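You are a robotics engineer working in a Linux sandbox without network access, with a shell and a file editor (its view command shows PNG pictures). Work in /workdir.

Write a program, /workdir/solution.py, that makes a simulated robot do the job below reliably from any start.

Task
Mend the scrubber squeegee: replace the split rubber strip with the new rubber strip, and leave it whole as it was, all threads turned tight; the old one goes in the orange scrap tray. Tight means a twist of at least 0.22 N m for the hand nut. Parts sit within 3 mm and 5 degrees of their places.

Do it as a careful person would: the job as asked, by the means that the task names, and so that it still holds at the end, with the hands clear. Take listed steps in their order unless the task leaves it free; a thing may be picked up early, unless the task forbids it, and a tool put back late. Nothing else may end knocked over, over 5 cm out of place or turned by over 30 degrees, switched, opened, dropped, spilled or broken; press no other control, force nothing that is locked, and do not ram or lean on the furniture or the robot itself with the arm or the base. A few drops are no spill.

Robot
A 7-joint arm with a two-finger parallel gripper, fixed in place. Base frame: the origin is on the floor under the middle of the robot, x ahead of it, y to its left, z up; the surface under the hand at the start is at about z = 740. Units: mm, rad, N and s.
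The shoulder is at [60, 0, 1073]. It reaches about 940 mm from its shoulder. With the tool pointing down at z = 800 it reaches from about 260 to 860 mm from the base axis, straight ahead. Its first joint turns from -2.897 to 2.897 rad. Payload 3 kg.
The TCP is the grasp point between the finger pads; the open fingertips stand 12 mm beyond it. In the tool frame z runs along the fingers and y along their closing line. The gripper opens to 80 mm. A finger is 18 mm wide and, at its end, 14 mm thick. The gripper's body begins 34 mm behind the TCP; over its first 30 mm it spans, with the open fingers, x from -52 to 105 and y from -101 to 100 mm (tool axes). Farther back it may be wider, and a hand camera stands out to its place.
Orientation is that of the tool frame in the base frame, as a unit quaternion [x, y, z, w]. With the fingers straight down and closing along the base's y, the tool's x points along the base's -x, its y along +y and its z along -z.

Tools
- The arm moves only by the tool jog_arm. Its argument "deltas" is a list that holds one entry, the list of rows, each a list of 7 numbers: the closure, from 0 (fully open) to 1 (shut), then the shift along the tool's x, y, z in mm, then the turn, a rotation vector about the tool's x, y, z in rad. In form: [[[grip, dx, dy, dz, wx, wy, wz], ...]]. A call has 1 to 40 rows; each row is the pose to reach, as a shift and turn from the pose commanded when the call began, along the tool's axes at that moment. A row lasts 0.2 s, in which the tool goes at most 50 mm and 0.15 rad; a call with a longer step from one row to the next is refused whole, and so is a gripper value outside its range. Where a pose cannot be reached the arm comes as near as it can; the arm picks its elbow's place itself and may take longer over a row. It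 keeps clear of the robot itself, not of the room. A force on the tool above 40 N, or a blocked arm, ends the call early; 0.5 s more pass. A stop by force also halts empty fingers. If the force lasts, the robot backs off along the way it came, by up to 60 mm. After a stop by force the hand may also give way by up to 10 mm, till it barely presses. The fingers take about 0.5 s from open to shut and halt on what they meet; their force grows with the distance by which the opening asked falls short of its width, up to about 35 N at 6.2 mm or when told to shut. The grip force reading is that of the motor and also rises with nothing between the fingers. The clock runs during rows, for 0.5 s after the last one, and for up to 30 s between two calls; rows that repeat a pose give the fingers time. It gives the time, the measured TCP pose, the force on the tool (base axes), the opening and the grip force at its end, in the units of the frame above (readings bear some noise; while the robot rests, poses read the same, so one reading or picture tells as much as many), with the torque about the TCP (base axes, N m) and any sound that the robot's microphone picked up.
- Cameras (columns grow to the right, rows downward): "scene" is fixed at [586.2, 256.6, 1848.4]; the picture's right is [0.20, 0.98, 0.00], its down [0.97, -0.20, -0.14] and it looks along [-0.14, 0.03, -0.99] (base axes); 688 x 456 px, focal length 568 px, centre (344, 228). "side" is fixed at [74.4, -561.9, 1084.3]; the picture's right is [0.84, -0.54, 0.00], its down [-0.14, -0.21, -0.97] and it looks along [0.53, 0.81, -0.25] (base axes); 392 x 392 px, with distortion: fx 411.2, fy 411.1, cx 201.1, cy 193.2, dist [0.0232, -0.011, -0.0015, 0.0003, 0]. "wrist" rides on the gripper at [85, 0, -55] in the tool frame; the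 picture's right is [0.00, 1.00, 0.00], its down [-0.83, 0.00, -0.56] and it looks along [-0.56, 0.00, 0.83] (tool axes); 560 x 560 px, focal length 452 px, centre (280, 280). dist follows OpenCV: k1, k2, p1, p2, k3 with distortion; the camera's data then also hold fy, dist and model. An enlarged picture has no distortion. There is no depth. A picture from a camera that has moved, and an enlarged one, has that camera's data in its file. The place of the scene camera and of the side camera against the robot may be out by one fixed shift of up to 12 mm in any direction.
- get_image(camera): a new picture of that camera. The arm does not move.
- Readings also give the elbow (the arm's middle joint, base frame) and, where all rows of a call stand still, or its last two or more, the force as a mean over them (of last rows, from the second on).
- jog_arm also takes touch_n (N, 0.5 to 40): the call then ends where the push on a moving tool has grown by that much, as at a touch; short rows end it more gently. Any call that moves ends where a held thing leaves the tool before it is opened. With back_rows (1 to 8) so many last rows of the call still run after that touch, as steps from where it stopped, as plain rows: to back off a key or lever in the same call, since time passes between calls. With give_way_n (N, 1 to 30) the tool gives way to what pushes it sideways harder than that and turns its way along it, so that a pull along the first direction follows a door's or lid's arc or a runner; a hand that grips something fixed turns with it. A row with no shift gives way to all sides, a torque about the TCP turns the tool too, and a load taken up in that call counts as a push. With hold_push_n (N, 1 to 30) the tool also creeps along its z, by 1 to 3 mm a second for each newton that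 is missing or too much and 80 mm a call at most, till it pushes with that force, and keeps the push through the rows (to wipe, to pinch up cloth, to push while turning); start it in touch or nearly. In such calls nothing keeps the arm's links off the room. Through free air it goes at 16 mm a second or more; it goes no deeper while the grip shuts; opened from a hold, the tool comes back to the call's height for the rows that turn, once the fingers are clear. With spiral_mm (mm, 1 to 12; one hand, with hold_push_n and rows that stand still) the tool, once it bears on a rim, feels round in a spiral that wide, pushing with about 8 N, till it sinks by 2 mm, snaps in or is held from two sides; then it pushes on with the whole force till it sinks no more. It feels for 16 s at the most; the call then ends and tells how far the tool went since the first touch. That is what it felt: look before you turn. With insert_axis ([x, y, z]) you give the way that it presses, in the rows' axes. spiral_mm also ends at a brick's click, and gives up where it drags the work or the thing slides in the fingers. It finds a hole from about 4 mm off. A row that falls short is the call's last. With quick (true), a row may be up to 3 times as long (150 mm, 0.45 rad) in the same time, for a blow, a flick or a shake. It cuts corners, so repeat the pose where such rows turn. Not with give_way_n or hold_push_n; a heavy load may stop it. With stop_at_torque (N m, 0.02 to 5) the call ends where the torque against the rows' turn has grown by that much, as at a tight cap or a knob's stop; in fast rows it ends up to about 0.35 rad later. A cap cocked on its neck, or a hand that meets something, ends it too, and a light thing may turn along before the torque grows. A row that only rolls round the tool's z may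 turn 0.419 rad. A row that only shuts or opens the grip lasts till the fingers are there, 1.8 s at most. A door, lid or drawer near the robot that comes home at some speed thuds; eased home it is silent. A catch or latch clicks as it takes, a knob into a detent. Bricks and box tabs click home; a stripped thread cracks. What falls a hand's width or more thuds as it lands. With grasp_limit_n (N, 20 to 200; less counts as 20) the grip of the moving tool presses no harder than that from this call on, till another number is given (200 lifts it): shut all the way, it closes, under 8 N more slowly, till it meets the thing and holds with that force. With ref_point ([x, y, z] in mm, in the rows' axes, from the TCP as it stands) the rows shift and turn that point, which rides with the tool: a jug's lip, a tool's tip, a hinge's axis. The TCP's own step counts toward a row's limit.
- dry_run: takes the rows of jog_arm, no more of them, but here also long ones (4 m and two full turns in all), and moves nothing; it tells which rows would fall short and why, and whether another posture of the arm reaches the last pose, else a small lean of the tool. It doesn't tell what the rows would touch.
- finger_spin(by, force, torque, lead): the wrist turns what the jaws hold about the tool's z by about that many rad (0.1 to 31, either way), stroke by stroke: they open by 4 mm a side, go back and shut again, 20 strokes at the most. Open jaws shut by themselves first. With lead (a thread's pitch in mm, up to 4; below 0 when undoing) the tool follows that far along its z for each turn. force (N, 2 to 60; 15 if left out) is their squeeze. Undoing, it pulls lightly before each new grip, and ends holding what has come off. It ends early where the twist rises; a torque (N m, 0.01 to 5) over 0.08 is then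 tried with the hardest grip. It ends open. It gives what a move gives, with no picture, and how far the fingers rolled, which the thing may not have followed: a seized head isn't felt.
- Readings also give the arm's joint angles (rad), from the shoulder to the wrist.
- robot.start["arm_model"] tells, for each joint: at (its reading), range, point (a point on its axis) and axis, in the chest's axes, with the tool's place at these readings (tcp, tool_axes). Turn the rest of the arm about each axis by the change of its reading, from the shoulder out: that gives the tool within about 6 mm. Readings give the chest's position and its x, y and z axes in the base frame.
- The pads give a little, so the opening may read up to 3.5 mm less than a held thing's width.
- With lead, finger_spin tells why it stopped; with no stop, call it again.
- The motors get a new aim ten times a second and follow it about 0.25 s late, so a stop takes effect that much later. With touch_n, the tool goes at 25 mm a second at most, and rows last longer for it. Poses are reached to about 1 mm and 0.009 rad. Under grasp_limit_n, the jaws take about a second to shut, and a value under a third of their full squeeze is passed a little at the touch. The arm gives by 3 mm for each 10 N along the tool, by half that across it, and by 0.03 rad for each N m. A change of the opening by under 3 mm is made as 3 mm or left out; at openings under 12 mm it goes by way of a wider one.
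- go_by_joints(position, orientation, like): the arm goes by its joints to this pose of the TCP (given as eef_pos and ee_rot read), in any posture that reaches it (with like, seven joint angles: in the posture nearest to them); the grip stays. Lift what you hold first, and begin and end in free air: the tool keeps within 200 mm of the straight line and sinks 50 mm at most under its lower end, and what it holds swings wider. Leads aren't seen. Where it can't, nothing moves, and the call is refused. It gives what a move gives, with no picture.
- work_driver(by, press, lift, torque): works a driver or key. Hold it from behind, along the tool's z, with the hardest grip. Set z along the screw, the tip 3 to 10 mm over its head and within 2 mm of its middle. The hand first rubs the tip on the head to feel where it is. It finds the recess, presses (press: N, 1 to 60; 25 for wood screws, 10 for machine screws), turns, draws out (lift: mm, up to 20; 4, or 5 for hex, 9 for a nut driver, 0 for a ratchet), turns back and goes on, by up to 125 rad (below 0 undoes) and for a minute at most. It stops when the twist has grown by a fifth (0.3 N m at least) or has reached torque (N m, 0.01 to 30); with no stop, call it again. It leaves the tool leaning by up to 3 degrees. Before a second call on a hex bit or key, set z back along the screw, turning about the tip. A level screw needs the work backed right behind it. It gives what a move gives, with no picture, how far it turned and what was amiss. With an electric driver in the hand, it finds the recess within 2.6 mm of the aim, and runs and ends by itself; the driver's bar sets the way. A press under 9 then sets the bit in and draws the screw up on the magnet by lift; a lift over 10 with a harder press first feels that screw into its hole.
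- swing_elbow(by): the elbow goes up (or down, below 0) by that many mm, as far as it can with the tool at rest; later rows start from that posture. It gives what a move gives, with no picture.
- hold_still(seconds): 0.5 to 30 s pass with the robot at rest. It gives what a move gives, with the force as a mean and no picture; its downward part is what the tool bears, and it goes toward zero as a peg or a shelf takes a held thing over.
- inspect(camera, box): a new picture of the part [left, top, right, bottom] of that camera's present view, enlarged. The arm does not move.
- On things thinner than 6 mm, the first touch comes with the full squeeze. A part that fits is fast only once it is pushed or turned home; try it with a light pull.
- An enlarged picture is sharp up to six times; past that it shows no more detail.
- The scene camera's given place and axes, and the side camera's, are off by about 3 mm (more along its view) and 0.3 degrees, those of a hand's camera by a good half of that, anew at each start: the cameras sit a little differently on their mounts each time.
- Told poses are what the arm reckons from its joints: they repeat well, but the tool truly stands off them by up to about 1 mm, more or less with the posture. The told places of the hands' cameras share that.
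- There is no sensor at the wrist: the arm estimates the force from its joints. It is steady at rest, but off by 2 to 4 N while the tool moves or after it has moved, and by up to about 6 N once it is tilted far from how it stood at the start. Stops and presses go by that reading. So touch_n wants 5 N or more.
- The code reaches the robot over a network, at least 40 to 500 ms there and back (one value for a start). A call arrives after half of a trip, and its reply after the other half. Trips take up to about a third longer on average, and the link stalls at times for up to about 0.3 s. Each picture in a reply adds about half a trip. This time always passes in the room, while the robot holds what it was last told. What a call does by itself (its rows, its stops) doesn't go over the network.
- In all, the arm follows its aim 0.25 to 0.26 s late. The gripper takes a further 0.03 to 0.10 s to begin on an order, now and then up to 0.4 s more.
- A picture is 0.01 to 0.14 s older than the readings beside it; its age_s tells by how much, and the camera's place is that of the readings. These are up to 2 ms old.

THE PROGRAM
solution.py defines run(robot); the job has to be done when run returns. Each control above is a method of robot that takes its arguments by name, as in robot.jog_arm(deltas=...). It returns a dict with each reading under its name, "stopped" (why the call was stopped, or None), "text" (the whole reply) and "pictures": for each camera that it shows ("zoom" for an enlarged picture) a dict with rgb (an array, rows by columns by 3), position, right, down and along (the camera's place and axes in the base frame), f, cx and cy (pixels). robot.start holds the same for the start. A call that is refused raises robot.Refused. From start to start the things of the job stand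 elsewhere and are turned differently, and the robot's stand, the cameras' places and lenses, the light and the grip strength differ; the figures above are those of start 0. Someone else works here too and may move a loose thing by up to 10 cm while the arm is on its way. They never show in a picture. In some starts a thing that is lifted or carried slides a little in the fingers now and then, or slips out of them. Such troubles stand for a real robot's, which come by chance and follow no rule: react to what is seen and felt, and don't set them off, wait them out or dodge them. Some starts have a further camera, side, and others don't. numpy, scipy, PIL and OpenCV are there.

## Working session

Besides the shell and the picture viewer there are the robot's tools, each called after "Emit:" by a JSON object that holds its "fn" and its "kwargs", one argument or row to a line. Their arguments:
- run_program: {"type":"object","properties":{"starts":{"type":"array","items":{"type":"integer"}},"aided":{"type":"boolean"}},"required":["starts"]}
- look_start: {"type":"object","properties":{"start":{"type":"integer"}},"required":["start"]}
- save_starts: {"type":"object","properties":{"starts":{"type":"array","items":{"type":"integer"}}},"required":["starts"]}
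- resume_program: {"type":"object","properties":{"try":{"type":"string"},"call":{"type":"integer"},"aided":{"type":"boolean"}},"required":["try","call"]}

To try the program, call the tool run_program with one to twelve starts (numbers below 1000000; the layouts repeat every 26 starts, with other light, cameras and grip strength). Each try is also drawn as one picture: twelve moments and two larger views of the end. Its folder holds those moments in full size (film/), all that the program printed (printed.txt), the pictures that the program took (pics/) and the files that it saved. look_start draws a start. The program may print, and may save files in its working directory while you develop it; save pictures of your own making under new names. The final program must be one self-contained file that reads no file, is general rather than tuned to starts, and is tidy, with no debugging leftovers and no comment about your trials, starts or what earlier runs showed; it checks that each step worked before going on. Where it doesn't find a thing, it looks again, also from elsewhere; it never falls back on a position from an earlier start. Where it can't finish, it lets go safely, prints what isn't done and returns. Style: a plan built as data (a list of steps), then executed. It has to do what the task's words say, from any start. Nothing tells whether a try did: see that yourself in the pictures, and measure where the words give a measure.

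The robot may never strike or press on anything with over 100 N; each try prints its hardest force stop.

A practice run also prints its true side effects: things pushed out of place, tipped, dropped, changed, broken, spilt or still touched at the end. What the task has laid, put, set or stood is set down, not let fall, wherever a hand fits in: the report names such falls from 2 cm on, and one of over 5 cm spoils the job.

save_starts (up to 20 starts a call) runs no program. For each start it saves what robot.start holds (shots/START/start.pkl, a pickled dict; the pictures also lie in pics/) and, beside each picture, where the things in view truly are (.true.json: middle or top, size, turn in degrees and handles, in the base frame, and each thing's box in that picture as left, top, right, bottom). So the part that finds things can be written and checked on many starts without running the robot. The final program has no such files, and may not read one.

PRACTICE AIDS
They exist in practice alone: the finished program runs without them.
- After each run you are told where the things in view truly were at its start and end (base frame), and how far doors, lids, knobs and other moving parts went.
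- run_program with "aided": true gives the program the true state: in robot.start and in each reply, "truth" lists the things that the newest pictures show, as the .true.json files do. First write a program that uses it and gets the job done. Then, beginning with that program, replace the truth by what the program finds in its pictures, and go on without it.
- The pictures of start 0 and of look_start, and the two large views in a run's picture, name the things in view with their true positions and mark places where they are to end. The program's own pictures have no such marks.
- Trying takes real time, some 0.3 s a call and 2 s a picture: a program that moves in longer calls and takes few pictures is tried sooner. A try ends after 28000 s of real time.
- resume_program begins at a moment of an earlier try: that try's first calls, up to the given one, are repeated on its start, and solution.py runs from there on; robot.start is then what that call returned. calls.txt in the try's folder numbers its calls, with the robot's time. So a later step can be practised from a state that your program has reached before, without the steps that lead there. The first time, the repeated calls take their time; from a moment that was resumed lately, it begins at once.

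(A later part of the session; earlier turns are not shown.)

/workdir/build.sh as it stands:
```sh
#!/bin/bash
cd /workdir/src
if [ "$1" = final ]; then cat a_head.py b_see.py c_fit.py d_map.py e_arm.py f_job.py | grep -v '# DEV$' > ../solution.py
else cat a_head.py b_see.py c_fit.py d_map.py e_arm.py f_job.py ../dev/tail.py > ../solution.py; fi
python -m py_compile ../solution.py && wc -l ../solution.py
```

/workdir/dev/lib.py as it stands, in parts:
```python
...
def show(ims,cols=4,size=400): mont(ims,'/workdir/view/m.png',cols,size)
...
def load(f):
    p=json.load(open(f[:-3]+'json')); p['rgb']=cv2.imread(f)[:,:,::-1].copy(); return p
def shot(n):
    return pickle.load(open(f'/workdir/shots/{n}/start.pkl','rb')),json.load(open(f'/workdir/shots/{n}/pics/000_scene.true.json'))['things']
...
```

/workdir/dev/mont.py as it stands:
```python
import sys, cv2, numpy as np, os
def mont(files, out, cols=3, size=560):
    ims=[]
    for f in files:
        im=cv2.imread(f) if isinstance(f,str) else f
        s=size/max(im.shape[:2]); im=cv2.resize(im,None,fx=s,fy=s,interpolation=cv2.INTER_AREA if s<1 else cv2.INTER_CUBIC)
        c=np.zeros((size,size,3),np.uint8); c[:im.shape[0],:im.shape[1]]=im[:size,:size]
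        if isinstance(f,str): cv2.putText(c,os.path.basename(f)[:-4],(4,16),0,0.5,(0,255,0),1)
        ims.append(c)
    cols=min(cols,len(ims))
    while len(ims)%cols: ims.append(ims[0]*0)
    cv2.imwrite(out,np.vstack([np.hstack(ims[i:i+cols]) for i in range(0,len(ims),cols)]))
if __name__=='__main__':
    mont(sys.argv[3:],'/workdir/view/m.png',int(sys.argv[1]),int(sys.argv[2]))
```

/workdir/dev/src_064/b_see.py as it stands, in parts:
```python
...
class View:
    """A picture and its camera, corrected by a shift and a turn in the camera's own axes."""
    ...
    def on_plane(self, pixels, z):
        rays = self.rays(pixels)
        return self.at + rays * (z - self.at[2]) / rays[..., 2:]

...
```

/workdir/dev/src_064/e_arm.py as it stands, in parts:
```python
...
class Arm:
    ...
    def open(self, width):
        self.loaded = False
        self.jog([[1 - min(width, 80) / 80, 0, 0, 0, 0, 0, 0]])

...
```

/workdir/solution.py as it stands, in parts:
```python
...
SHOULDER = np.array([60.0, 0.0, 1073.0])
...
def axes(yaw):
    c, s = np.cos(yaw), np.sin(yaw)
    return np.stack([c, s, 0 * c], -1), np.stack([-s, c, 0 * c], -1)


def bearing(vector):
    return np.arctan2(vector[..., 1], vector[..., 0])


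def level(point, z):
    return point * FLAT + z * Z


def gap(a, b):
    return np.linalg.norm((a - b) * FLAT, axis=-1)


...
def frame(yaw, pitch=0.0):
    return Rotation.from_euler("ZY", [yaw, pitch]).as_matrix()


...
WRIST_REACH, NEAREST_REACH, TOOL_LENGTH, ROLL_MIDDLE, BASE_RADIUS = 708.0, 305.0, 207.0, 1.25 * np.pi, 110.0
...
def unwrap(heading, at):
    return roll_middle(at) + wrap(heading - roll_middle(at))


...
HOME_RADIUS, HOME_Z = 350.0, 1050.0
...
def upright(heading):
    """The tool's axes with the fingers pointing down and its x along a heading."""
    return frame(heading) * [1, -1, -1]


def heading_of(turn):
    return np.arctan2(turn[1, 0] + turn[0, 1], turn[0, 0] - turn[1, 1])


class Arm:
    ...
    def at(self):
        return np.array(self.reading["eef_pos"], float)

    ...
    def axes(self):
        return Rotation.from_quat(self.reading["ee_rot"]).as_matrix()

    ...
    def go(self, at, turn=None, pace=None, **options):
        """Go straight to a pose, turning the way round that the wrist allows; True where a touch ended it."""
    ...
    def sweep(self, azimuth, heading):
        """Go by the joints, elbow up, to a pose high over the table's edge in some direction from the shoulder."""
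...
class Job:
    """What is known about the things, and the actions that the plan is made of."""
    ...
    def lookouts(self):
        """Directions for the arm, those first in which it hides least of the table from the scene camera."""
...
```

Emit:
{"fn": "run_program", "kwargs": {
  "starts": [208,209,210,211,212,213,214,215,216,217,218,219]
}}

```text
start 208: the program ran to its end; ended at 920 s after 573 calls; force stops 0; side effects: none; picture: runs/064_start208/film.png
truly, at the start (base frame, mm): scrubber squeegee middle [533.0, 234.0, 771.0], turned -86.0 degrees; new rubber strip middle [486.0, 626.0, 756.0], turned -177.0 degrees; clamp bar middle [519.0, 233.0, 786.0], turned -86.0 degrees; hand nut middle [512.0, 332.0, 799.0], turned -86.0 degrees; hand nut middle [526.0, 133.0, 799.0], turned -86.0 degrees; split rubber strip middle [511.0, 232.0, 778.0], turned -86.0 degrees; orange scrap tray top [524.0, -58.0, 744.0], turned -96.0 degrees; scrap tray middle [524.0, -58.0, 755.0], turned -96.0 degrees
truly, at the end (base frame, mm): scrubber squeegee middle [528.0, 230.0, 771.0], turned -87.0 degrees; new rubber strip middle [507.0, 229.0, 778.0], turned -87.0 degrees; clamp bar middle [514.0, 230.0, 786.0], turned -87.0 degrees; hand nut middle [509.0, 329.0, 799.0], turned -59.0 degrees; hand nut middle [520.0, 130.0, 799.0], turned 49.0 degrees; split rubber strip middle [524.0, -59.0, 746.0], turned 174.0 degrees; orange scrap tray top [524.0, -58.0, 744.0], turned -96.0 degrees
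The squeegee is mended.

start 209: the program ran to its end; ended at 827 s after 535 calls; force stops 0; side effects: none; picture: runs/064_start209/film.png
truly, at the start (base frame, mm): scrubber squeegee middle [461.0, -295.0, 771.0], turned -132.0 degrees; new rubber strip middle [658.0, -55.0, 756.0], turned 138.0 degrees; clamp bar middle [451.0, -286.0, 786.0], turned -132.0 degrees; hand nut middle [518.0, -211.0, 799.0], turned -132.0 degrees; hand nut middle [384.0, -360.0, 799.0], turned -132.0 degrees; split rubber strip middle [445.0, -281.0, 778.0], turned -132.0 degrees; orange scrap tray top [237.0, -491.0, 744.0], turned -136.0 degrees; scrap tray middle [237.0, -491.0, 755.0], turned -136.0 degrees; squeegee leaflet middle [711.0, -432.0, 873.0], turned -126.0 degrees
truly, at the end (base frame, mm): scrubber squeegee middle [464.0, -296.0, 771.0], turned -132.0 degrees; new rubber strip middle [448.0, -283.0, 778.0], turned -132.0 degrees; clamp bar middle [453.0, -287.0, 786.0], turned -132.0 degrees; hand nut middle [521.0, -213.0, 799.0], turned -13.0 degrees; hand nut middle [386.0, -361.0, 799.0], turned -146.0 degrees; split rubber strip middle [238.0, -492.0, 746.0], turned 134.0 degrees; orange scrap tray top [237.0, -491.0, 744.0], turned -136.0 degrees
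The squeegee is mended.

start 210: the program ran to its end; ended at 969 s after 516 calls; force stops 1, the hardest at 40 N; side effects: none; picture: runs/064_start210/film.png
truly, at the start (base frame, mm): scrubber squeegee middle [568.0, 281.0, 771.0], turned -105.0 degrees; new rubber strip middle [588.0, 509.0, 756.0], turned 164.0 degrees; clamp bar middle [555.0, 285.0, 786.0], turned -105.0 degrees; hand nut middle [580.0, 381.0, 799.0], turned -105.0 degrees; hand nut middle [529.0, 188.0, 799.0], turned -105.0 degrees; split rubber strip middle [547.0, 286.0, 778.0], turned -105.0 degrees; orange scrap tray top [470.0, -54.0, 744.0], turned -106.0 degrees; strip rest middle [588.0, 509.0, 747.0], turned 164.0 degrees
truly, at the end (base frame, mm): scrubber squeegee middle [565.0, 277.0, 771.0], turned -106.0 degrees; new rubber strip middle [544.0, 283.0, 778.0], turned -106.0 degrees; clamp bar middle [552.0, 280.0, 786.0], turned -106.0 degrees; hand nut middle [579.0, 377.0, 799.0], turned -112.0 degrees; hand nut middle [524.0, 184.0, 799.0], turned -132.0 degrees; split rubber strip middle [469.0, -55.0, 746.0], turned 164.0 degrees; orange scrap tray top [470.0, -54.0, 744.0], turned -106.0 degrees
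The squeegee is mended.

start 211: the program ran to its end; ended at 826 s after 515 calls; force stops 0; side effects: none; picture: runs/064_start211/film.png
truly, at the start (base frame, mm): scrubber squeegee middle [219.0, 702.0, 771.0], turned -34.0 degrees; new rubber strip middle [3.0, 806.0, 756.0], turned -123.0 degrees; clamp bar middle [212.0, 690.0, 786.0], turned -34.0 degrees; hand nut middle [128.0, 746.0, 799.0], turned -34.0 degrees; hand nut middle [295.0, 635.0, 799.0], turned -34.0 degrees; split rubber strip middle [207.0, 684.0, 778.0], turned -34.0 degrees; orange scrap tray top [456.0, 509.0, 744.0], turned -38.0 degrees
truly, at the end (base frame, mm): scrubber squeegee middle [218.0, 705.0, 771.0], turned -35.0 degrees; new rubber strip middle [205.0, 688.0, 778.0], turned -35.0 degrees; clamp bar middle [210.0, 694.0, 786.0], turned -35.0 degrees; hand nut middle [128.0, 751.0, 799.0], turned 116.0 degrees; hand nut middle [291.0, 636.0, 799.0], turned 105.0 degrees; split rubber strip middle [456.0, 511.0, 746.0], turned -128.0 degrees; orange scrap tray top [456.0, 509.0, 744.0], turned -38.0 degrees
The squeegee is mended.

start 212: the program ran to its end; ended at 942 s after 577 calls; force stops 0; side effects: none; picture: runs/064_start212/film.png
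truly, at the start (base frame, mm): scrubber squeegee middle [466.0, 328.0, 771.0], turned -106.0 degrees; new rubber strip middle [462.0, 553.0, 756.0], turned 162.0 degrees; clamp bar middle [452.0, 332.0, 786.0], turned -106.0 degrees; hand nut middle [479.0, 428.0, 799.0], turned -106.0 degrees; hand nut middle [425.0, 236.0, 799.0], turned -106.0 degrees; split rubber strip middle [445.0, 334.0, 778.0], turned -106.0 degrees; orange scrap tray top [556.0, -95.0, 744.0], turned -75.0 degrees; strip rest middle [462.0, 553.0, 747.0], turned 162.0 degrees; squeegee leaflet middle [771.0, 266.0, 873.0], turned -86.0 degrees
truly, at the end (base frame, mm): scrubber squeegee middle [466.0, 324.0, 771.0], turned -106.0 degrees; new rubber strip middle [445.0, 331.0, 778.0], turned -106.0 degrees; clamp bar middle [453.0, 328.0, 786.0], turned -106.0 degrees; hand nut middle [480.0, 424.0, 799.0], turned -140.0 degrees; hand nut middle [426.0, 232.0, 799.0], turned -108.0 degrees; split rubber strip middle [558.0, -94.0, 746.0], turned -166.0 degrees; orange scrap tray top [557.0, -95.0, 744.0], turned -75.0 degrees
The squeegee is mended.

start 213: the program ran to its end; ended at 18 s after 30 calls; force stops 0; side effects: none; picture: runs/064_start213/film.png
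truly, at the start (base frame, mm): scrubber squeegee middle [163.0, 515.0, 771.0], turned -58.0 degrees; new rubber strip middle [-11.0, 771.0, 756.0], turned -148.0 degrees; clamp bar middle [151.0, 507.0, 786.0], turned -58.0 degrees; hand nut middle [99.0, 593.0, 799.0], turned -58.0 degrees; hand nut middle [204.0, 422.0, 799.0], turned -58.0 degrees; split rubber strip middle [145.0, 504.0, 778.0], turned -58.0 degrees; orange scrap tray top [425.0, 305.0, 744.0], turned -46.0 degrees
truly, at the end (base frame, mm): scrubber squeegee middle [163.0, 515.0, 771.0], turned -58.0 degrees; new rubber strip middle [-11.0, 771.0, 756.0], turned -148.0 degrees; clamp bar middle [151.0, 507.0, 786.0], turned -58.0 degrees; hand nut middle [99.0, 593.0, 799.0], turned -58.0 degrees; hand nut middle [204.0, 422.0, 799.0], turned -58.0 degrees; split rubber strip middle [145.0, 504.0, 778.0], turned -58.0 degrees; orange scrap tray top [425.0, 305.0, 744.0], turned -46.0 degrees
gauge the cameras: it found no way there; nothing moved
gauge the cameras: it found no way there; nothing moved
gauge the cameras: it found no way there; nothing moved
gauge the cameras: it found no way there; nothing moved
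gauge the cameras: it found no way there; nothing moved
gauge the cameras: it found no way there; nothing moved
gauge the cameras: it found no way there; nothing moved
gauge the cameras: it found no way there; nothing moved
gauge the cameras: it found no way there; nothing moved
gauge the cameras: it found no way there; nothing moved
Not done: gauge the cameras; take off the first hand nut; take off the second hand nut; take off the clamp bar; put the split strip in the scrap tray; lay the new strip on the studs; lay the clamp bar on the studs; screw the first hand nut on tight; screw the second hand nut on tight; stand clear

start 214: the program ran to its end; ended at 816 s after 514 calls; force stops 0; side effects: none; picture: runs/064_start214/film.png
truly, at the start (base frame, mm): scrubber squeegee middle [246.0, 571.0, 771.0], turned -50.0 degrees; new rubber strip middle [35.0, 799.0, 756.0], turned -140.0 degrees; clamp bar middle [235.0, 562.0, 786.0], turned -50.0 degrees; hand nut middle [171.0, 638.0, 799.0], turned -50.0 degrees; hand nut middle [300.0, 485.0, 799.0], turned -50.0 degrees; split rubber strip middle [230.0, 557.0, 778.0], turned -50.0 degrees; orange scrap tray top [561.0, 382.0, 744.0], turned -45.0 degrees
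truly, at the end (base frame, mm): scrubber squeegee middle [245.0, 565.0, 771.0], turned -51.0 degrees; new rubber strip middle [228.0, 552.0, 778.0], turned -51.0 degrees; clamp bar middle [233.0, 557.0, 786.0], turned -51.0 degrees; hand nut middle [171.0, 634.0, 799.0], turned -62.0 degrees; hand nut middle [296.0, 478.0, 799.0], turned -78.0 degrees; split rubber strip middle [560.0, 382.0, 746.0], turned -135.0 degrees; orange scrap tray top [561.0, 382.0, 744.0], turned -45.0 degrees
The squeegee is mended.

start 215: the program ran to its end; ended at 898 s after 584 calls; force stops 0; side effects: none; picture: runs/064_start215/film.png
truly, at the start (base frame, mm): scrubber squeegee middle [277.0, 671.0, 771.0], turned -33.0 degrees; new rubber strip middle [9.0, 828.0, 756.0], turned -123.0 degrees; clamp bar middle [269.0, 659.0, 786.0], turned -33.0 degrees; hand nut middle [186.0, 714.0, 799.0], turned -33.0 degrees; hand nut middle [353.0, 605.0, 799.0], turned -33.0 degrees; split rubber strip middle [265.0, 653.0, 778.0], turned -33.0 degrees; orange scrap tray top [519.0, 409.0, 744.0], turned -47.0 degrees; scrap tray middle [519.0, 409.0, 755.0], turned -47.0 degrees
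truly, at the end (base frame, mm): scrubber squeegee middle [275.0, 667.0, 771.0], turned -34.0 degrees; new rubber strip middle [263.0, 648.0, 778.0], turned -34.0 degrees; clamp bar middle [267.0, 655.0, 786.0], turned -33.0 degrees; hand nut middle [184.0, 711.0, 799.0], turned -66.0 degrees; hand nut middle [350.0, 600.0, 799.0], turned 148.0 degrees; split rubber strip middle [519.0, 408.0, 746.0], turned -137.0 degrees; orange scrap tray top [519.0, 409.0, 744.0], turned -47.0 degrees; scrap tray middle [519.0, 409.0, 755.0], turned -47.0 degrees
lay the clamp bar on the studs: the part slipped out of the fingers
The squeegee is mended.

start 216: the program ran to its end; ended at 933 s after 565 calls; force stops 2, the hardest at 43 N; side effects: none; picture: runs/064_start216/film.png
truly, at the start (base frame, mm): scrubber squeegee middle [366.0, -167.0, 771.0], turned -138.0 degrees; new rubber strip middle [685.0, 70.0, 756.0], turned 136.0 degrees; clamp bar middle [356.0, -157.0, 786.0], turned -138.0 degrees; hand nut middle [430.0, -90.0, 799.0], turned -138.0 degrees; hand nut middle [282.0, -224.0, 799.0], turned -138.0 degrees; split rubber strip middle [351.0, -152.0, 778.0], turned -138.0 degrees; orange scrap tray top [234.0, -413.0, 744.0], turned -128.0 degrees; strip rest middle [685.0, 70.0, 747.0], turned 136.0 degrees; squeegee leaflet middle [672.0, -350.0, 873.0], turned -154.0 degrees
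truly, at the end (base frame, mm): scrubber squeegee middle [361.0, -165.0, 771.0], turned -138.0 degrees; new rubber strip middle [346.0, -148.0, 778.0], turned -138.0 degrees; clamp bar middle [351.0, -155.0, 786.0], turned -138.0 degrees; hand nut middle [427.0, -88.0, 799.0], turned -157.0 degrees; hand nut middle [277.0, -220.0, 799.0], turned -146.0 degrees; split rubber strip middle [233.0, -413.0, 746.0], turned 142.0 degrees; orange scrap tray top [234.0, -413.0, 744.0], turned -128.0 degrees; scrap tray middle [234.0, -413.0, 755.0], turned -128.0 degrees
take off the first hand nut: the part slipped out of the fingers
lay the new strip on the studs: stopped in row 1: the force on the tool passed its limit at 43 N (the readings are from after the stop); the commanded pose is now the measured one
The squeegee is mended.

start 217: the program ran to its end; ended at 1070 s after 544 calls; force stops 0; side effects: none; picture: runs/064_start217/film.png
truly, at the start (base frame, mm): scrubber squeegee middle [500.0, 264.0, 771.0], turned -96.0 degrees; new rubber strip middle [520.0, 574.0, 756.0], turned 174.0 degrees; clamp bar middle [486.0, 266.0, 786.0], turned -96.0 degrees; hand nut middle [497.0, 365.0, 799.0], turned -96.0 degrees; hand nut middle [476.0, 166.0, 799.0], turned -96.0 degrees; split rubber strip middle [479.0, 267.0, 778.0], turned -96.0 degrees; orange scrap tray top [511.0, -113.0, 744.0], turned -92.0 degrees; scrap tray middle [511.0, -113.0, 755.0], turned -92.0 degrees; squeegee leaflet middle [747.0, 227.0, 873.0], turned -90.0 degrees
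truly, at the end (base frame, mm): scrubber squeegee middle [502.0, 265.0, 771.0], turned -97.0 degrees; new rubber strip middle [481.0, 268.0, 778.0], turned -97.0 degrees; clamp bar middle [488.0, 267.0, 786.0], turned -97.0 degrees; hand nut middle [500.0, 366.0, 799.0], turned 71.0 degrees; hand nut middle [476.0, 168.0, 799.0], turned 50.0 degrees; split rubber strip middle [513.0, -110.0, 746.0], turned 179.0 degrees; orange scrap tray top [511.0, -114.0, 744.0], turned -92.0 degrees; scrap tray middle [511.0, -114.0, 755.0], turned -92.0 degrees
The squeegee is mended.

start 218: the program ran to its end; ended at 941 s after 581 calls; force stops 0; side effects: none; picture: runs/064_start218/film.png
truly, at the start (base frame, mm): scrubber squeegee middle [213.0, 650.0, 771.0], turned -52.0 degrees; new rubber strip middle [20.0, 781.0, 756.0], turned -147.0 degrees; clamp bar middle [202.0, 641.0, 786.0], turned -52.0 degrees; hand nut middle [141.0, 720.0, 799.0], turned -52.0 degrees; hand nut middle [264.0, 563.0, 799.0], turned -52.0 degrees; split rubber strip middle [196.0, 637.0, 778.0], turned -52.0 degrees; orange scrap tray top [507.0, 291.0, 744.0], turned -37.0 degrees
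truly, at the end (base frame, mm): scrubber squeegee middle [216.0, 650.0, 771.0], turned -52.0 degrees; new rubber strip middle [198.0, 637.0, 778.0], turned -52.0 degrees; clamp bar middle [204.0, 642.0, 786.0], turned -52.0 degrees; hand nut middle [143.0, 720.0, 799.0], turned 123.0 degrees; hand nut middle [266.0, 563.0, 799.0], turned -82.0 degrees; split rubber strip middle [507.0, 293.0, 746.0], turned -128.0 degrees; orange scrap tray top [507.0, 291.0, 744.0], turned -37.0 degrees; scrap tray middle [507.0, 291.0, 755.0], turned -37.0 degrees
The squeegee is mended.

start 219: the program ran to its end; ended at 872 s after 570 calls; force stops 0; side effects: none; picture: runs/064_start219/film.png
truly, at the start (base frame, mm): scrubber squeegee middle [461.0, 211.0, 771.0], turned -107.0 degrees; new rubber strip middle [537.0, 512.0, 756.0], turned 163.0 degrees; clamp bar middle [448.0, 215.0, 786.0], turned -107.0 degrees; hand nut middle [477.0, 311.0, 799.0], turned -107.0 degrees; hand nut middle [419.0, 120.0, 799.0], turned -107.0 degrees; split rubber strip middle [441.0, 217.0, 778.0], turned -107.0 degrees; orange scrap tray top [487.0, -124.0, 744.0], turned -79.0 degrees; scrap tray middle [487.0, -124.0, 755.0], turned -79.0 degrees; squeegee leaflet middle [723.0, 201.0, 873.0], turned -94.0 degrees
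truly, at the end (base frame, mm): scrubber squeegee middle [460.0, 214.0, 771.0], turned -107.0 degrees; new rubber strip middle [440.0, 221.0, 778.0], turned -107.0 degrees; clamp bar middle [447.0, 219.0, 786.0], turned -108.0 degrees; hand nut middle [477.0, 313.0, 799.0], turned 71.0 degrees; hand nut middle [417.0, 123.0, 799.0], turned -127.0 degrees; split rubber strip middle [487.0, -122.0, 746.0], turned -169.0 degrees; orange scrap tray top [487.0, -124.0, 744.0], turned -79.0 degrees; scrap tray middle [487.0, -124.0, 755.0], turned -79.0 degrees
The squeegee is mended.
```

```bash
cd /workdir; head -12 runs/064_start213/log.txt | cut -c1-250; head -14 runs/064_start213/calls.txt | cut -c1-420; grep -n "STOP\|TROUBLE\|KEY" runs/064_start21[056]/log.txt | cut -c1-330
```

```text
[0 p0] STEP gauge the cameras
[1 p1]   survey new strip [ -7.85 765.39 759. ] -147.98 0.96
[1 p1]   survey scrap tray [424.83 306.12 770. ] -136.18 0.97
[1 p1]   survey squeegee [151.24 507.51 740. ] -58.33 0.86
[1 p1] TROUBLE Refused: it found no way there; nothing moved < carry_out gauge_cameras look_from travel sweep call call _answer match 0
[2 p2]   survey new strip [ -7.85 765.39 759. ] -147.98 0.96
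[2 p2]   survey scrap tray [424.83 306.12 770. ] -136.18 0.97
[2 p2]   survey squeegee [151.24 507.51 740. ] -58.33 0.86
[2 p2] TROUBLE Refused: it found no way there; nothing moved < carry_out gauge_cameras look_from travel sweep call call _answer match 0
[3 p3]   survey new strip [ -7.85 765.39 759. ] -147.98 0.96
[3 p3]   survey scrap tray [424.83 306.12 770. ] -136.18 0.97
[3 p3]   survey squeegee [151.24 507.51 740. ] -58.33 0.86
1 0.6 s get_image
2 3.4 s get_image
3 5.0 s get_image
4 6.6 s get_image
5 8.3 s get_image
6 10.0 s get_image
7 11.6 s get_image
8 13.3 s get_image
9 14.9 s get_image
10 16.5 s get_image
runs/064_start210/log.txt:29:[132 p25] KEY out of reach, approached as far as the arm can row 1
runs/064_start210/log.txt:34:[140 p27] STOP stopped in row 18: the force on the tool passed its limit at 40 N (the readings are from after the stop); the commanded pose is now the measured one [381.3 427.9 752.5] [ 0.7 -1.5 0. ]
runs/064_start210/log.txt:143:[451 p92] KEY out of reach, approached as far as the arm can row 1
runs/064_start215/log.txt:16:[76 p17] KEY out of reach, approached as far as the arm can row 1
runs/064_start215/log.txt:30:[137 p25] KEY out of reach, approached as far as the arm can row 1
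runs/064_start215/log.txt:94:[255 p54] STOP stopped in row 7: the held thing left the tool; the commanded pose is now the measured one [225.7 527.1 764.5] [-0.4 -0.7 1.6]
runs/064_start215/log.txt:95:[255 p54] TROUBLE <run_path>.Trouble: the part slipped out of the fingers < carry_out lay_on pick_handy pick_flat take feel go jog match [0.81 7.21]
runs/064_start216/log.txt:20:[78 p20] STOP stopped in row 16: the held thing left the tool; the commanded pose is now the measured one [ 364.9 -326.5 839.3] [-0.1 0.7 -2.5]
runs/064_start216/log.txt:21:[78 p20] TROUBLE <run_path>.Trouble: the part slipped out of the fingers < carry_out take_off_nut park _set_down set_down travel go jog match [1.06 8.26]
runs/064_start216/log.txt:92:[237 p55] KEY out of reach, approached as far as the arm can row 1
runs/064_start216/log.txt:96:[240 p56] KEY out of reach, approached as far as the arm can row 1
runs/064_start216/log.txt:105:[249 p60] STOP stopped in row 9: the force on the tool passed its limit at 40 N (the readings are from after the stop); the commanded pose is now the measured one [ 318.1 -177.6 789. ] [ 1.2 0.2 -3.2]
runs/064_start216/log.txt:107:[251 p60] STOP stopped in row 1: the force on the tool passed its limit at 43 N (the readings are from after the stop); the commanded pose is now the measured one [ 317. -175.8 789. ] [-0.5 -0.9 0.3]
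runs/064_start216/log.txt:108:[251 p60] TROUBLE <run_path>.Trouble: stopped in row 1: the force on the tool passed its limit at 43 N (the readings are from after the stop); the commanded pose is now the measured one < carry_out lay_on let_go open jog match [ 0.76 11.21]
```

Emit:
{"fn": "save_starts", "kwargs": {
  "starts": [213]
}}

```text
shots/213: start.pkl, pics/000_scene.true.json, pics/000_wrist.true.json, pics/000_side.true.json
```

```bash
cd /workdir; python - <<'E'
import pickle,glob,numpy as np
np.set_printoptions(precision=2,suppress=True,linewidth=200)
s=pickle.load(open('shots/213/start.pkl','rb'))
print({k:v for k,v in s.items() if k not in('pictures','text','arm_model')})
print(s['arm_model'])
A=[]
for f in sorted(glob.glob('shots/*/start.pkl'),key=lambda f:int(f.split('/')[1])):
    s=pickle.load(open(f,'rb')); A.append(np.r_[int(f.split('/')[1]),s['eef_pos'],s['joint angles'],s['chest position']])
A=np.array(A)
print(A[A[:,0]%26==5]); print(A.min(0)); print(A.max(0))
E
```

```text
{'stopped': None, 'clock': 0.0, 'eef_pos': [-173.8, 371.7, 1096.3], 'ee_rot': [0.0, 1.0, 0.0, 0.0], 'contact_force': [0.0, 0.0, 0.0], 'ft_torque': [0.0, 0.0, 0.0], 'grip_width': 80.0, 'grasp_force': 0.0, 'joint angles': [1.098, -0.593, 0.904, 2.349, 0.485, 1.229, 1.735], 'elbow': [-59.2, -90.0, 1364.1], 'chest position': [-0.0, -0.1, 1073.0], 'chest axes': [[1.0, 0.0, 0.0], [0.0, 1.0, 0.0], [0.0, 0.0, 1.0]]}
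{'at': [1.09781, -0.59254, 0.90373, 2.34869, 0.48485, 1.22854, 1.73416], 'range': [[-2.86234, 2.86234], [-1.72788, 1.72788], [-2.86234, 2.86234], [0.10472, 3.03687], [-2.86234, 2.86234], [-0.57596, 3.12414], [-3.64774, 2.07694]], 'point': [[60.0, 0.0, 0.0], [60.0, 0.0, 0.0], [-20.4, -157.1, 262.1], [-58.8, -89.9, 290.6], [-159.5, 284.9, 230.4], [-159.5, 284.9, 230.4], [-173.9, 371.7, 123.3]], 'axis': [[0.0, 0.0, 1.0], [-0.8902, 0.4555, 0.0], [-0.2544, -0.4972, 0.8295], [-0.8476, -0.2983, -0.4388], [-0.1532, 0.9293, -0.336], [-0.9867, -0.1625, 0.0003], [-0.0002, -0.0005, -1.0]], 'slides': [False, False, False, False, False, False, False], 'tcp': [-173.9, 371.7, 23.3], 'tool_axes': [[-1.0, 0.0001, 0.0002], [0.0001, 1.0, -0.0005], [-0.0002, -0.0005, -1.0]]}
[[   5.   -103.6   400.1  1019.      1.75   -0.29    0.21    2.52    0.07    0.9     1.9    -0.1    -0.2  1073.  ]
 [  31.    401.2   272.6   990.5     0.66   -0.22    0.01    2.54    0.      0.82    0.67    0.      0.1  1072.9 ]
 [ 109.    151.3   429.9  1074.7     1.34   -0.33    0.02    2.41    0.01    1.06    1.36   -0.1     0.1  1072.9 ]
 [ 135.   -157.4   458.9  1085.4     1.65   -0.14    0.35    2.18    0.05    1.09    1.97    0.1    -0.1  1073.1 ]
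 [ 161.    103.3   410.3  1077.3     1.31   -0.42    0.15    2.48    0.07    1.07    1.41    0.1    -0.   1073.1 ]
 [ 213.   -173.8   371.7  1096.3     1.1    -0.59    0.9     2.35    0.48    1.23    1.74   -0.     -0.1  1073.  ]]
[   0.   -173.8  -453.4   986.8    -1.42   -0.78   -1.25    2.1    -0.52    0.81   -1.45   -0.3    -0.2  1072.8 ]
[ 213.    551.1   534.4  1096.6     1.78    0.07    1.02    2.78    0.66    1.23    1.97    0.2     0.2  1073.2 ]
```

View /workdir/runs/064_start213/film.png

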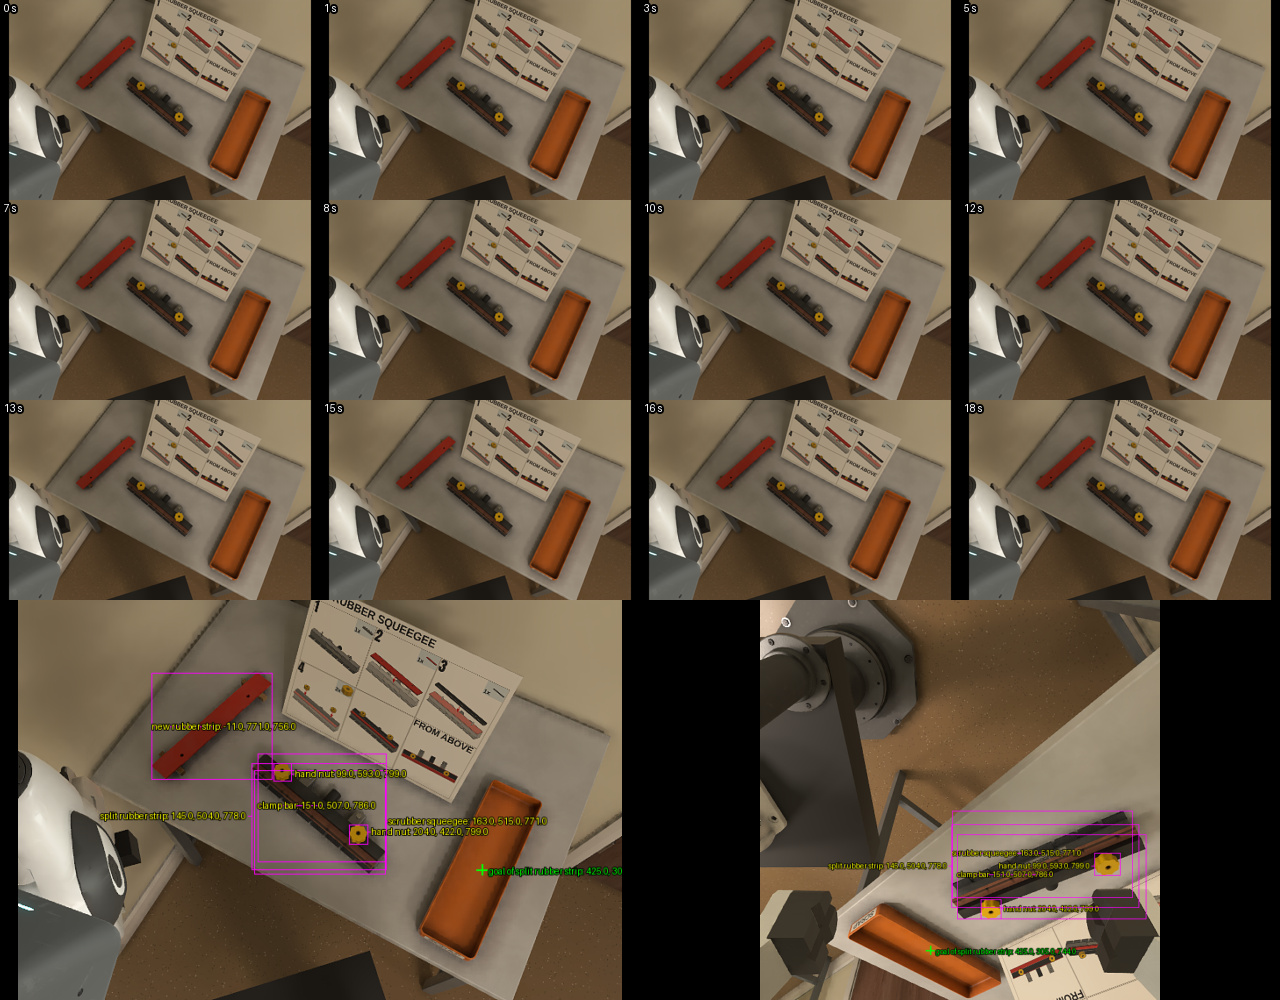

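```bash
cd /workdir; ./build.sh; cat >> solution.py <<'E'

def run(robot):
    job = Job(robot); arm = job.arm
    print('lookouts', job.lookouts(), bearing(arm.at - SHOULDER), gap(arm.at, SHOULDER))
    def t(name, f):
        try: f(); print(name, 'ok', arm.at, np.array(arm.reading['joint angles']))
        except Exception as e: print(name, 'X', str(e)[:100])
    def same(dz, like=None):
        kw = dict(like=like) if like else {}
        arm.reading = robot.go_by_joints(position=(arm.at + dz * Z).tolist(), orientation=list(arm.reading['ee_rot']), **kw); arm.aim_at, arm.aim_axes = arm.at, arm.axes
    t('same up', lambda: same(5, list(arm.reading['joint angles'])))
    az = bearing(arm.at - SHOULDER)
    t('sweep 1.3', lambda: arm.sweep(1.3, 1.3 + ROLL_MIDDLE))
    for k in range(3):
        az -= 0.15
        t('go', lambda: arm.go(level(SHOULDER + HOME_RADIUS * axes(az)[0], HOME_Z), frame(-0.15) @ arm.aim_axes))
        t('sweep 1.3', lambda: arm.sweep(1.3, 1.3 + ROLL_MIDDLE))
        if abs(bearing(arm.at - SHOULDER) - 1.3) < 0.05: break
    for a in job.lookouts(): t('sweep %.2f' % a, lambda: arm.sweep(a, a + ROLL_MIDDLE))
E
```

```text
1784 ../solution.py
```

Emit:
{"fn": "run_program", "kwargs": {
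  "starts": [213],
  "aided": true
}}

```text
start 213: the program ran to its end; ended at 13 s after 17 calls; force stops 0; side effects: none; picture: runs/066_start213/film.png
truly, at the start (base frame, mm): scrubber squeegee middle [163.0, 515.0, 771.0], turned -58.0 degrees; new rubber strip middle [-11.0, 771.0, 756.0], turned -148.0 degrees; clamp bar middle [151.0, 507.0, 786.0], turned -58.0 degrees; hand nut middle [99.0, 593.0, 799.0], turned -58.0 degrees; hand nut middle [204.0, 422.0, 799.0], turned -58.0 degrees; split rubber strip middle [145.0, 504.0, 778.0], turned -58.0 degrees; orange scrap tray top [425.0, 305.0, 744.0], turned -46.0 degrees
truly, at the end (base frame, mm): scrubber squeegee middle [163.0, 515.0, 771.0], turned -58.0 degrees; new rubber strip middle [-11.0, 771.0, 756.0], turned -148.0 degrees; clamp bar middle [151.0, 507.0, 786.0], turned -58.0 degrees; hand nut middle [99.0, 593.0, 799.0], turned -58.0 degrees; hand nut middle [204.0, 422.0, 799.0], turned -58.0 degrees; split rubber strip middle [145.0, 504.0, 778.0], turned -58.0 degrees; orange scrap tray top [425.0, 305.0, 744.0], turned -46.0 degrees
lookouts [np.float64(0.08298003667496667), np.float64(0.4829800366749667), np.float64(0.9329800366749668), np.float64(1.8329800366749667), np.float64(1.9), np.float64(1.3829800366749667)] 2.1322682263290833 439.11653350790607
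same up ok [-173.8  371.5 1101.4] [ 1.1  -0.6   0.9   2.34  0.48  1.24  1.74]
sweep 1.3 X it found no way there; nothing moved
go ok [ -80.3  320.4 1049.8] [ 0.91 -1.05  0.94  2.64  0.79  1.37  1.46]
sweep 1.3 X it found no way there; nothing moved
go ok [ -30.5  338.  1050.3] [ 0.53 -1.34  1.02  2.6   0.98  1.63  1.28]
sweep 1.3 X it found no way there; nothing moved
go X a pose is out of reach
sweep 1.3 X it found no way there; nothing moved
sweep 0.08 X it found no way there; nothing moved
sweep 0.48 X it found no way there; nothing moved
sweep 0.93 X it found no way there; nothing moved
sweep 1.83 X it found no way there; nothing moved
sweep 1.90 X it found no way there; nothing moved
sweep 1.38 X it found no way there; nothing moved
```

```bash
cd /workdir; ./build.sh; cat >> solution.py <<'E'

def run(robot):
    job = Job(robot); arm = job.arm
    def t(name, f):
        try: f(); print(name, 'ok', arm.at, np.array(arm.reading['joint angles']), np.array(arm.reading['elbow'])); return True
        except Exception as e: print(name, 'X', str(e)[:100])
    def gj(at, heading, like=None):
        kw = dict(like=[float(x) for x in like]) if like is not None else {}
        arm.reading = robot.go_by_joints(position=at.tolist(), orientation=Rotation.from_matrix(upright(heading)).as_quat().tolist(), **kw); arm.aim_at, arm.aim_axes = arm.at, arm.axes
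    def el(by):
        arm.reading = robot.swing_elbow(by=by); print(arm.reading['text'][-300:].replace('\n', ' | '))
    az = bearing(arm.at - SHOULDER); h = heading_of(arm.axes)
    t('elbow', lambda: el(200))
    t('like here', lambda: gj(arm.at, h, [az, -0.5, 0.0, 2.65, 0.0, 1.0, az + np.pi - unwrap(h, arm.at)]))
    t('sweep here', lambda: arm.sweep(az, h))
    t('sweep 1.3', lambda: arm.sweep(1.3, 1.3 + ROLL_MIDDLE))
    home = level(SHOULDER + HOME_RADIUS * axes(1.3)[0], HOME_Z)
    t('nolike', lambda: gj(home, 1.3 + ROLL_MIDDLE))
    t('elbow', lambda: el(200))
    for a in job.lookouts(): t('sweep %.2f' % a, lambda: arm.sweep(a, a + ROLL_MIDDLE))
E
```

```text
1784 ../solution.py
```

Emit:
{"fn": "run_program", "kwargs": {
  "starts": [213],
  "aided": true
}}

```text
start 213: the program ran to its end; ended at 6 s after 12 calls; force stops 0; side effects: none; picture: runs/067_start213/film.png
truly, at the start (base frame, mm): scrubber squeegee middle [163.0, 515.0, 771.0], turned -58.0 degrees; new rubber strip middle [-11.0, 771.0, 756.0], turned -148.0 degrees; clamp bar middle [151.0, 507.0, 786.0], turned -58.0 degrees; hand nut middle [99.0, 593.0, 799.0], turned -58.0 degrees; hand nut middle [204.0, 422.0, 799.0], turned -58.0 degrees; split rubber strip middle [145.0, 504.0, 778.0], turned -58.0 degrees; orange scrap tray top [425.0, 305.0, 744.0], turned -46.0 degrees
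truly, at the end (base frame, mm): scrubber squeegee middle [163.0, 515.0, 771.0], turned -58.0 degrees; new rubber strip middle [-11.0, 771.0, 756.0], turned -148.0 degrees; clamp bar middle [151.0, 507.0, 786.0], turned -58.0 degrees; hand nut middle [99.0, 593.0, 799.0], turned -58.0 degrees; hand nut middle [204.0, 422.0, 799.0], turned -58.0 degrees; split rubber strip middle [145.0, 504.0, 778.0], turned -58.0 degrees; orange scrap tray top [425.0, 305.0, 744.0], turned -46.0 degrees
01, -0.03, 0.01] | grip_width: 80.0 | grasp_force: 0.1 | joint angles: [1.098, -0.592, 0.904, 2.349, 0.485, 1.229, 1.735] | elbow: [-59.2, -90.0, 1364.1] | out of reach, approached as far as the arm can: row 1 | chest position: [-0.0, -0.1, 1073.0] | chest axes: [[1.0, 0.0, 0.0], [0.0, 1.0, 0.0], [0.0, 0.0, 1.0]]
elbow ok [-173.8  371.6 1096.3] [ 1.1  -0.59  0.9   2.35  0.48  1.23  1.74] [ -59.2  -90.  1364.1]
like here X it found no way there; nothing moved
sweep here X it found no way there; nothing moved
sweep 1.3 X it found no way there; nothing moved
nolike X it found no way there; nothing moved
.02, -0.05, 0.0] | grip_width: 80.0 | grasp_force: 0.0 | joint angles: [1.098, -0.592, 0.904, 2.349, 0.485, 1.229, 1.735] | elbow: [-59.2, -90.0, 1364.1] | out of reach, approached as far as the arm can: row 1 | chest position: [-0.0, -0.1, 1073.0] | chest axes: [[1.0, 0.0, 0.0], [0.0, 1.0, 0.0], [0.0, 0.0, 1.0]]
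elbow ok [-173.8  371.6 1096.3] [ 1.1  -0.59  0.9   2.35  0.48  1.23  1.74] [ -59.2  -90.  1364.1]
sweep 0.08 X it found no way there; nothing moved
sweep 0.48 X it found no way there; nothing moved
sweep 0.93 X it found no way there; nothing moved
sweep 1.83 X it found no way there; nothing moved
sweep 1.90 X it found no way there; nothing moved
sweep 1.38 X it found no way there; nothing moved
```

View /workdir/shots/213/pics/000_scene.png

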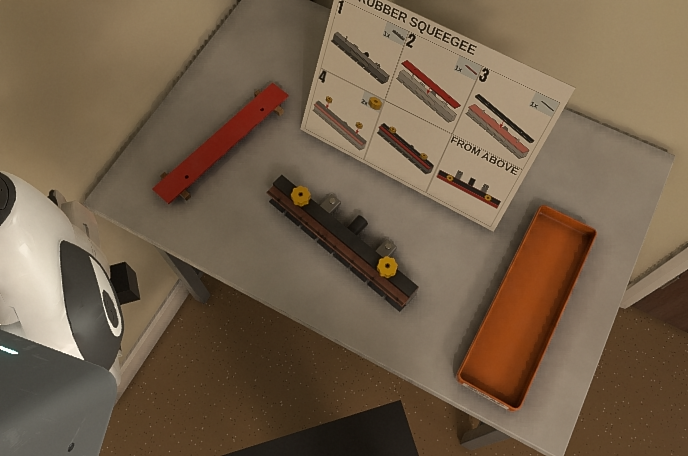

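```bash
cd /workdir; python - <<'E'
import cv2,sys,json
sys.path.insert(0,'dev')
from mont import mont
ims=[cv2.imread(f'shots/213/pics/000_{k}.png') for k in ('wrist','side')]+[cv2.imread(f'shots/{n}/pics/000_wrist.png') for n in (5,135)]
mont(ims,'view/m.png',4,500)
for k in ('scene','side'): print(json.load(open(f'shots/213/pics/000_{k}.json')))
E
ls runs/066_start213/film; grep -h "KEY\|elbow" runs/066_start213/log.txt | head; grep -c "elbow raised" runs/064_start*/log.txt; grep -h "elbow raised" runs/064_start*/log.txt | cut -c1-120
```

```text
{'position': [34.5, 106.5, 1786.6], 'right': [0.9588, -0.2841, 0.0], 'down': [-0.2611, -0.8811, -0.3943], 'along': [0.112, 0.378, -0.919], 'f': 616.0, 'cx': 344.0, 'cy': 228.0, 'age_s': 0.04}
{'position': [239.7, -387.9, 1301.2], 'right': [0.9996, 0.0285, 0.0], 'down': [0.0135, -0.4746, -0.8801], 'along': [-0.025, 0.8797, -0.4748], 'f': 393.8, 'cx': 201.1, 'cy': 193.2, 'fy': 393.8, 'dist': [0.0232, -0.011, -0.0015, 0.0003, 0], 'model': 'radial', 'age_s': 0.025}
00_0s.png
01_0s.png
02_6s.png
03_6s.png
04_6s.png
05_6s.png
06_11s.png
07_11s.png
08_11s.png
09_11s.png
10_13s.png
11_13s.png
[0 p0]     elbow raised 149.05 [ 1.1 -0.6 0.9 2.34 0.48 1.24 1.74] [ 0. 0. -0.2] clock: 2.4 eef_pos: [-173.8, 371.5, 1101.2] ee_rot: [0.0, 1.0, 0.0, 0.0] contact_force: [-0.7, 0.8, -0.8] ft_torque: [-0.09, -0.15, -0.03] grip_width:
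[0 p0]     elbow raised 250.97 [ 0.91 -1.04 0.94 2.64 0.79 1.38 1.46] [-0.68 0.14 -0.05] clock: 5.8 eef_pos: [-80.8, 320.8, 1049.9] ee_rot: [0.075, 0.997, 0.001, 0.002] contact_force: [-2.0, 0.2, -0.8] ft_torque: [0.16, -0.28, -0.25] grip_
[0 p0]     elbow raised 305.27 [ 0.53 -1.34 1.02 2.6 0.98 1.63 1.28] [-0.16 -0.06 0.22] clock: 9.1 eef_pos: [-30.7, 338.0, 1050.3] ee_rot: [0.148, 0.989, 0.0, 0.0] contact_force: [-0.7, -0.4, -0.9] ft_torque: [0.13, -0.08, -0.26] grip_wid
runs/064_start208/log.txt:1
runs/064_start209/log.txt:0
runs/064_start210/log.txt:2
runs/064_start211/log.txt:1
runs/064_start212/log.txt:1
runs/064_start213/log.txt:0
runs/064_start214/log.txt:2
runs/064_start215/log.txt:2
runs/064_start216/log.txt:2
runs/064_start217/log.txt:1
runs/064_start218/log.txt:3
runs/064_start219/log.txt:0
[134 p25]     elbow raised -92.63 [ 0.62 0.47 0.01 2.18 -0.01 0.49 -1.96] [-0.12 -0.01 -0.1 ] clock: 280.2 eef_pos: [510
[132 p25]     elbow raised -92.16 [ 0.43 0.67 0.21 1.84 -0.21 0.66 -1.83] [-0.13 0.22 0.15] clock: 296.5 eef_pos: [578.7
[451 p92]     elbow raised -93.07 [ 0.44 0.67 0.2 1.84 -0.19 0.65 -2.23] [-0.26 0.19 0.32] clock: 877.0 eef_pos: [579.9,
[70 p17]     elbow raised -105.88 [ 1.15 0.74 0.07 1.68 -0.07 0.72 -2.31] [ 0.49 -0.3 -0.09] clock: 130.7 eef_pos: [295.
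[138 p25]     elbow raised -114.17 [ 0.74 0.56 0.05 2.03 -0.05 0.56 -2.32] [-0.37 -0.12 -0.11] clock: 293.5 eef_pos: [47
[74 p19]     elbow raised -106.55 [ 0.8 0.45 0.28 2.24 -0.28 0.48 -2.16] [-0.03 0.24 0.43] clock: 134.7 eef_pos: [298.8,
[138 p27]     elbow raised -107.81 [ 1.35 0.66 0.06 1.82 -0.06 0.65 -1.92] [-0.05 0.33 0.13] clock: 269.9 eef_pos: [170.
[76 p17]     elbow raised -95.09 [ 0.88 0.74 0.26 1.71 -0.27 0.72 -1.8 ] [ 0.17 -0.1 0.29] clock: 142.5 eef_pos: [352.4,
[137 p25]     elbow raised -98.66 [ 1.2 0.9 0.26 1.43 -0.27 0.86 -2.21] [-0.31 -0.15 0.26] clock: 274.3 eef_pos: [183.7,
[237 p55]     elbow raised 152.28 [-1.68 -0.46 1.41 3.03 1.21 0.5 -2.19] [ 0.59 0.02 -0.1 ] clock: 457.7 eef_pos: [268.5
[240 p56]     elbow raised 149.37 [-1.76 -0.2 1.36 2.95 0.7 0.31 -1.83] [-0.13 -0.06 0.39] clock: 460.7 eef_pos: [318.3,
[133 p25]     elbow raised -96.77 [ 0.52 0.5 0.16 2.14 -0.16 0.51 -1.85] [-0.2 -0.21 -0.45] clock: 319.8 eef_pos: [497.1
[75 p17]     elbow raised -119.70 [ 0.98 0.58 0.24 2.01 -0.24 0.59 -2.2 ] [-0.39 -0.26 -0.56] clock: 152.6 eef_pos: [265
[137 p25]     elbow raised -91.93 [ 1.18 0.92 0.37 1.42 -0.38 0.88 -1.76] [-0.08 -0.37 -0.26] clock: 289.5 eef_pos: [140
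[451 p84]     elbow raised -93.75 [ 1.2 0.77 0.36 1.59 -0.34 0.84 -2.11] [0.38 0.67 0.42] clock: 753.4 eef_pos: [107.8, 
```

View /workdir/view/m.png

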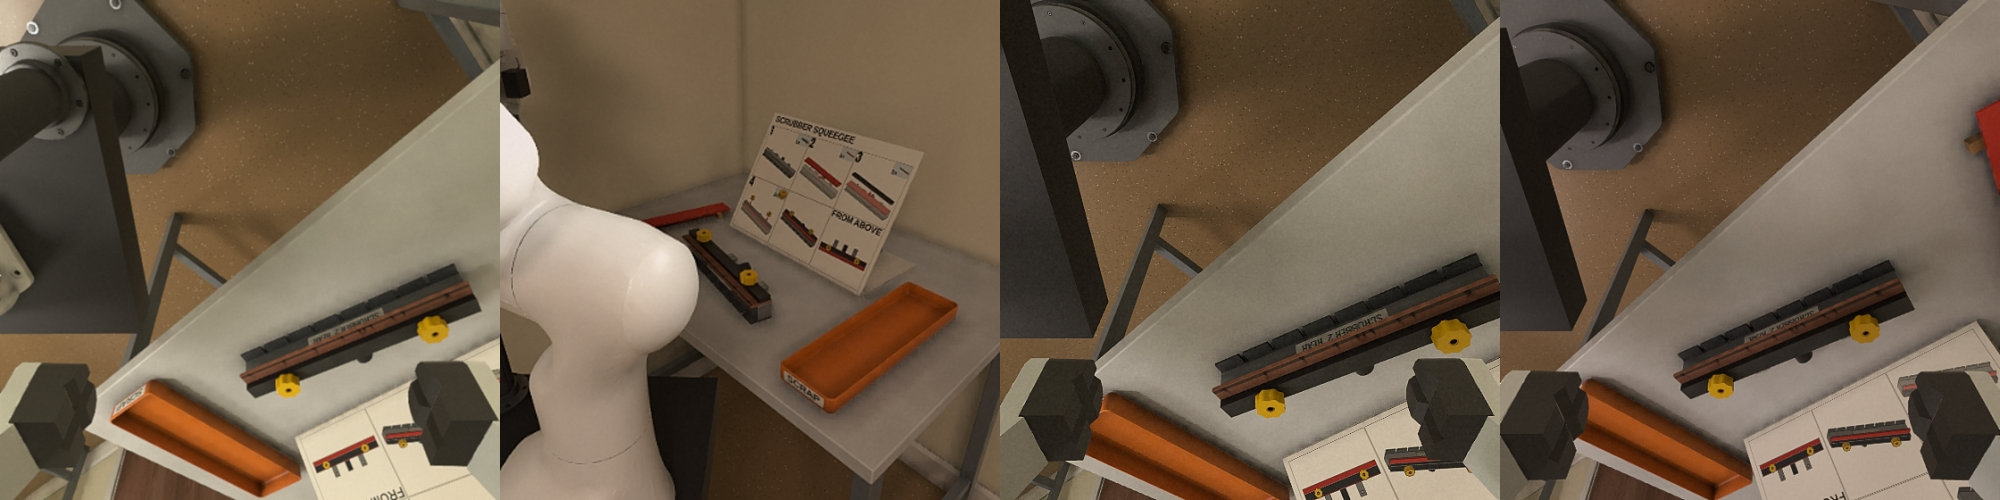

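```bash
cd /workdir; cat > /tmp/t.py <<'E'
exec(open('/workdir/dev/lib.py').read())
s,_=shot(213); V=View(s['pictures']['wrist'])
for z in (700,740,780):
    print(z,V.on_plane(np.array([50.,106.]),z),V.on_plane(np.array([150.,370.]),z),V.on_plane(np.array([112.,52.]),z))
print(V.on_plane(np.array([135.,105.]),0))
ims=[cv2.imread(f) for f in sorted(glob.glob('/workdir/runs/066_start213/film/*'))[1:12:4]]
ims+=[cv2.imread(f) for f in sorted(glob.glob('/workdir/runs/066_start213/*.png'))]
show(ims,2,700)
E
python /tmp/t.py; ls runs/066_start213 runs/066_start213/pics
```

```text
700 [-152.66  151.62  700.  ] [201.69 190.67 700.  ] [-199.38  220.83  700.  ]
740 [-162.05  171.18  740.  ] [160.92 206.77 740.  ] [-204.63  234.26  740.  ]
780 [-171.44  190.73  780.  ] [120.15 222.86 780.  ] [-209.88  247.68  780.  ]
[ 9.14 17.91  0.  ]
runs/066_start213:
calls.txt
film
film.png
log.txt
pics
printed.txt
solution.py
states.txt

runs/066_start213/pics:
000_scene.json
000_scene.png
000_side.json
000_side.png
000_wrist.json
000_wrist.png
```

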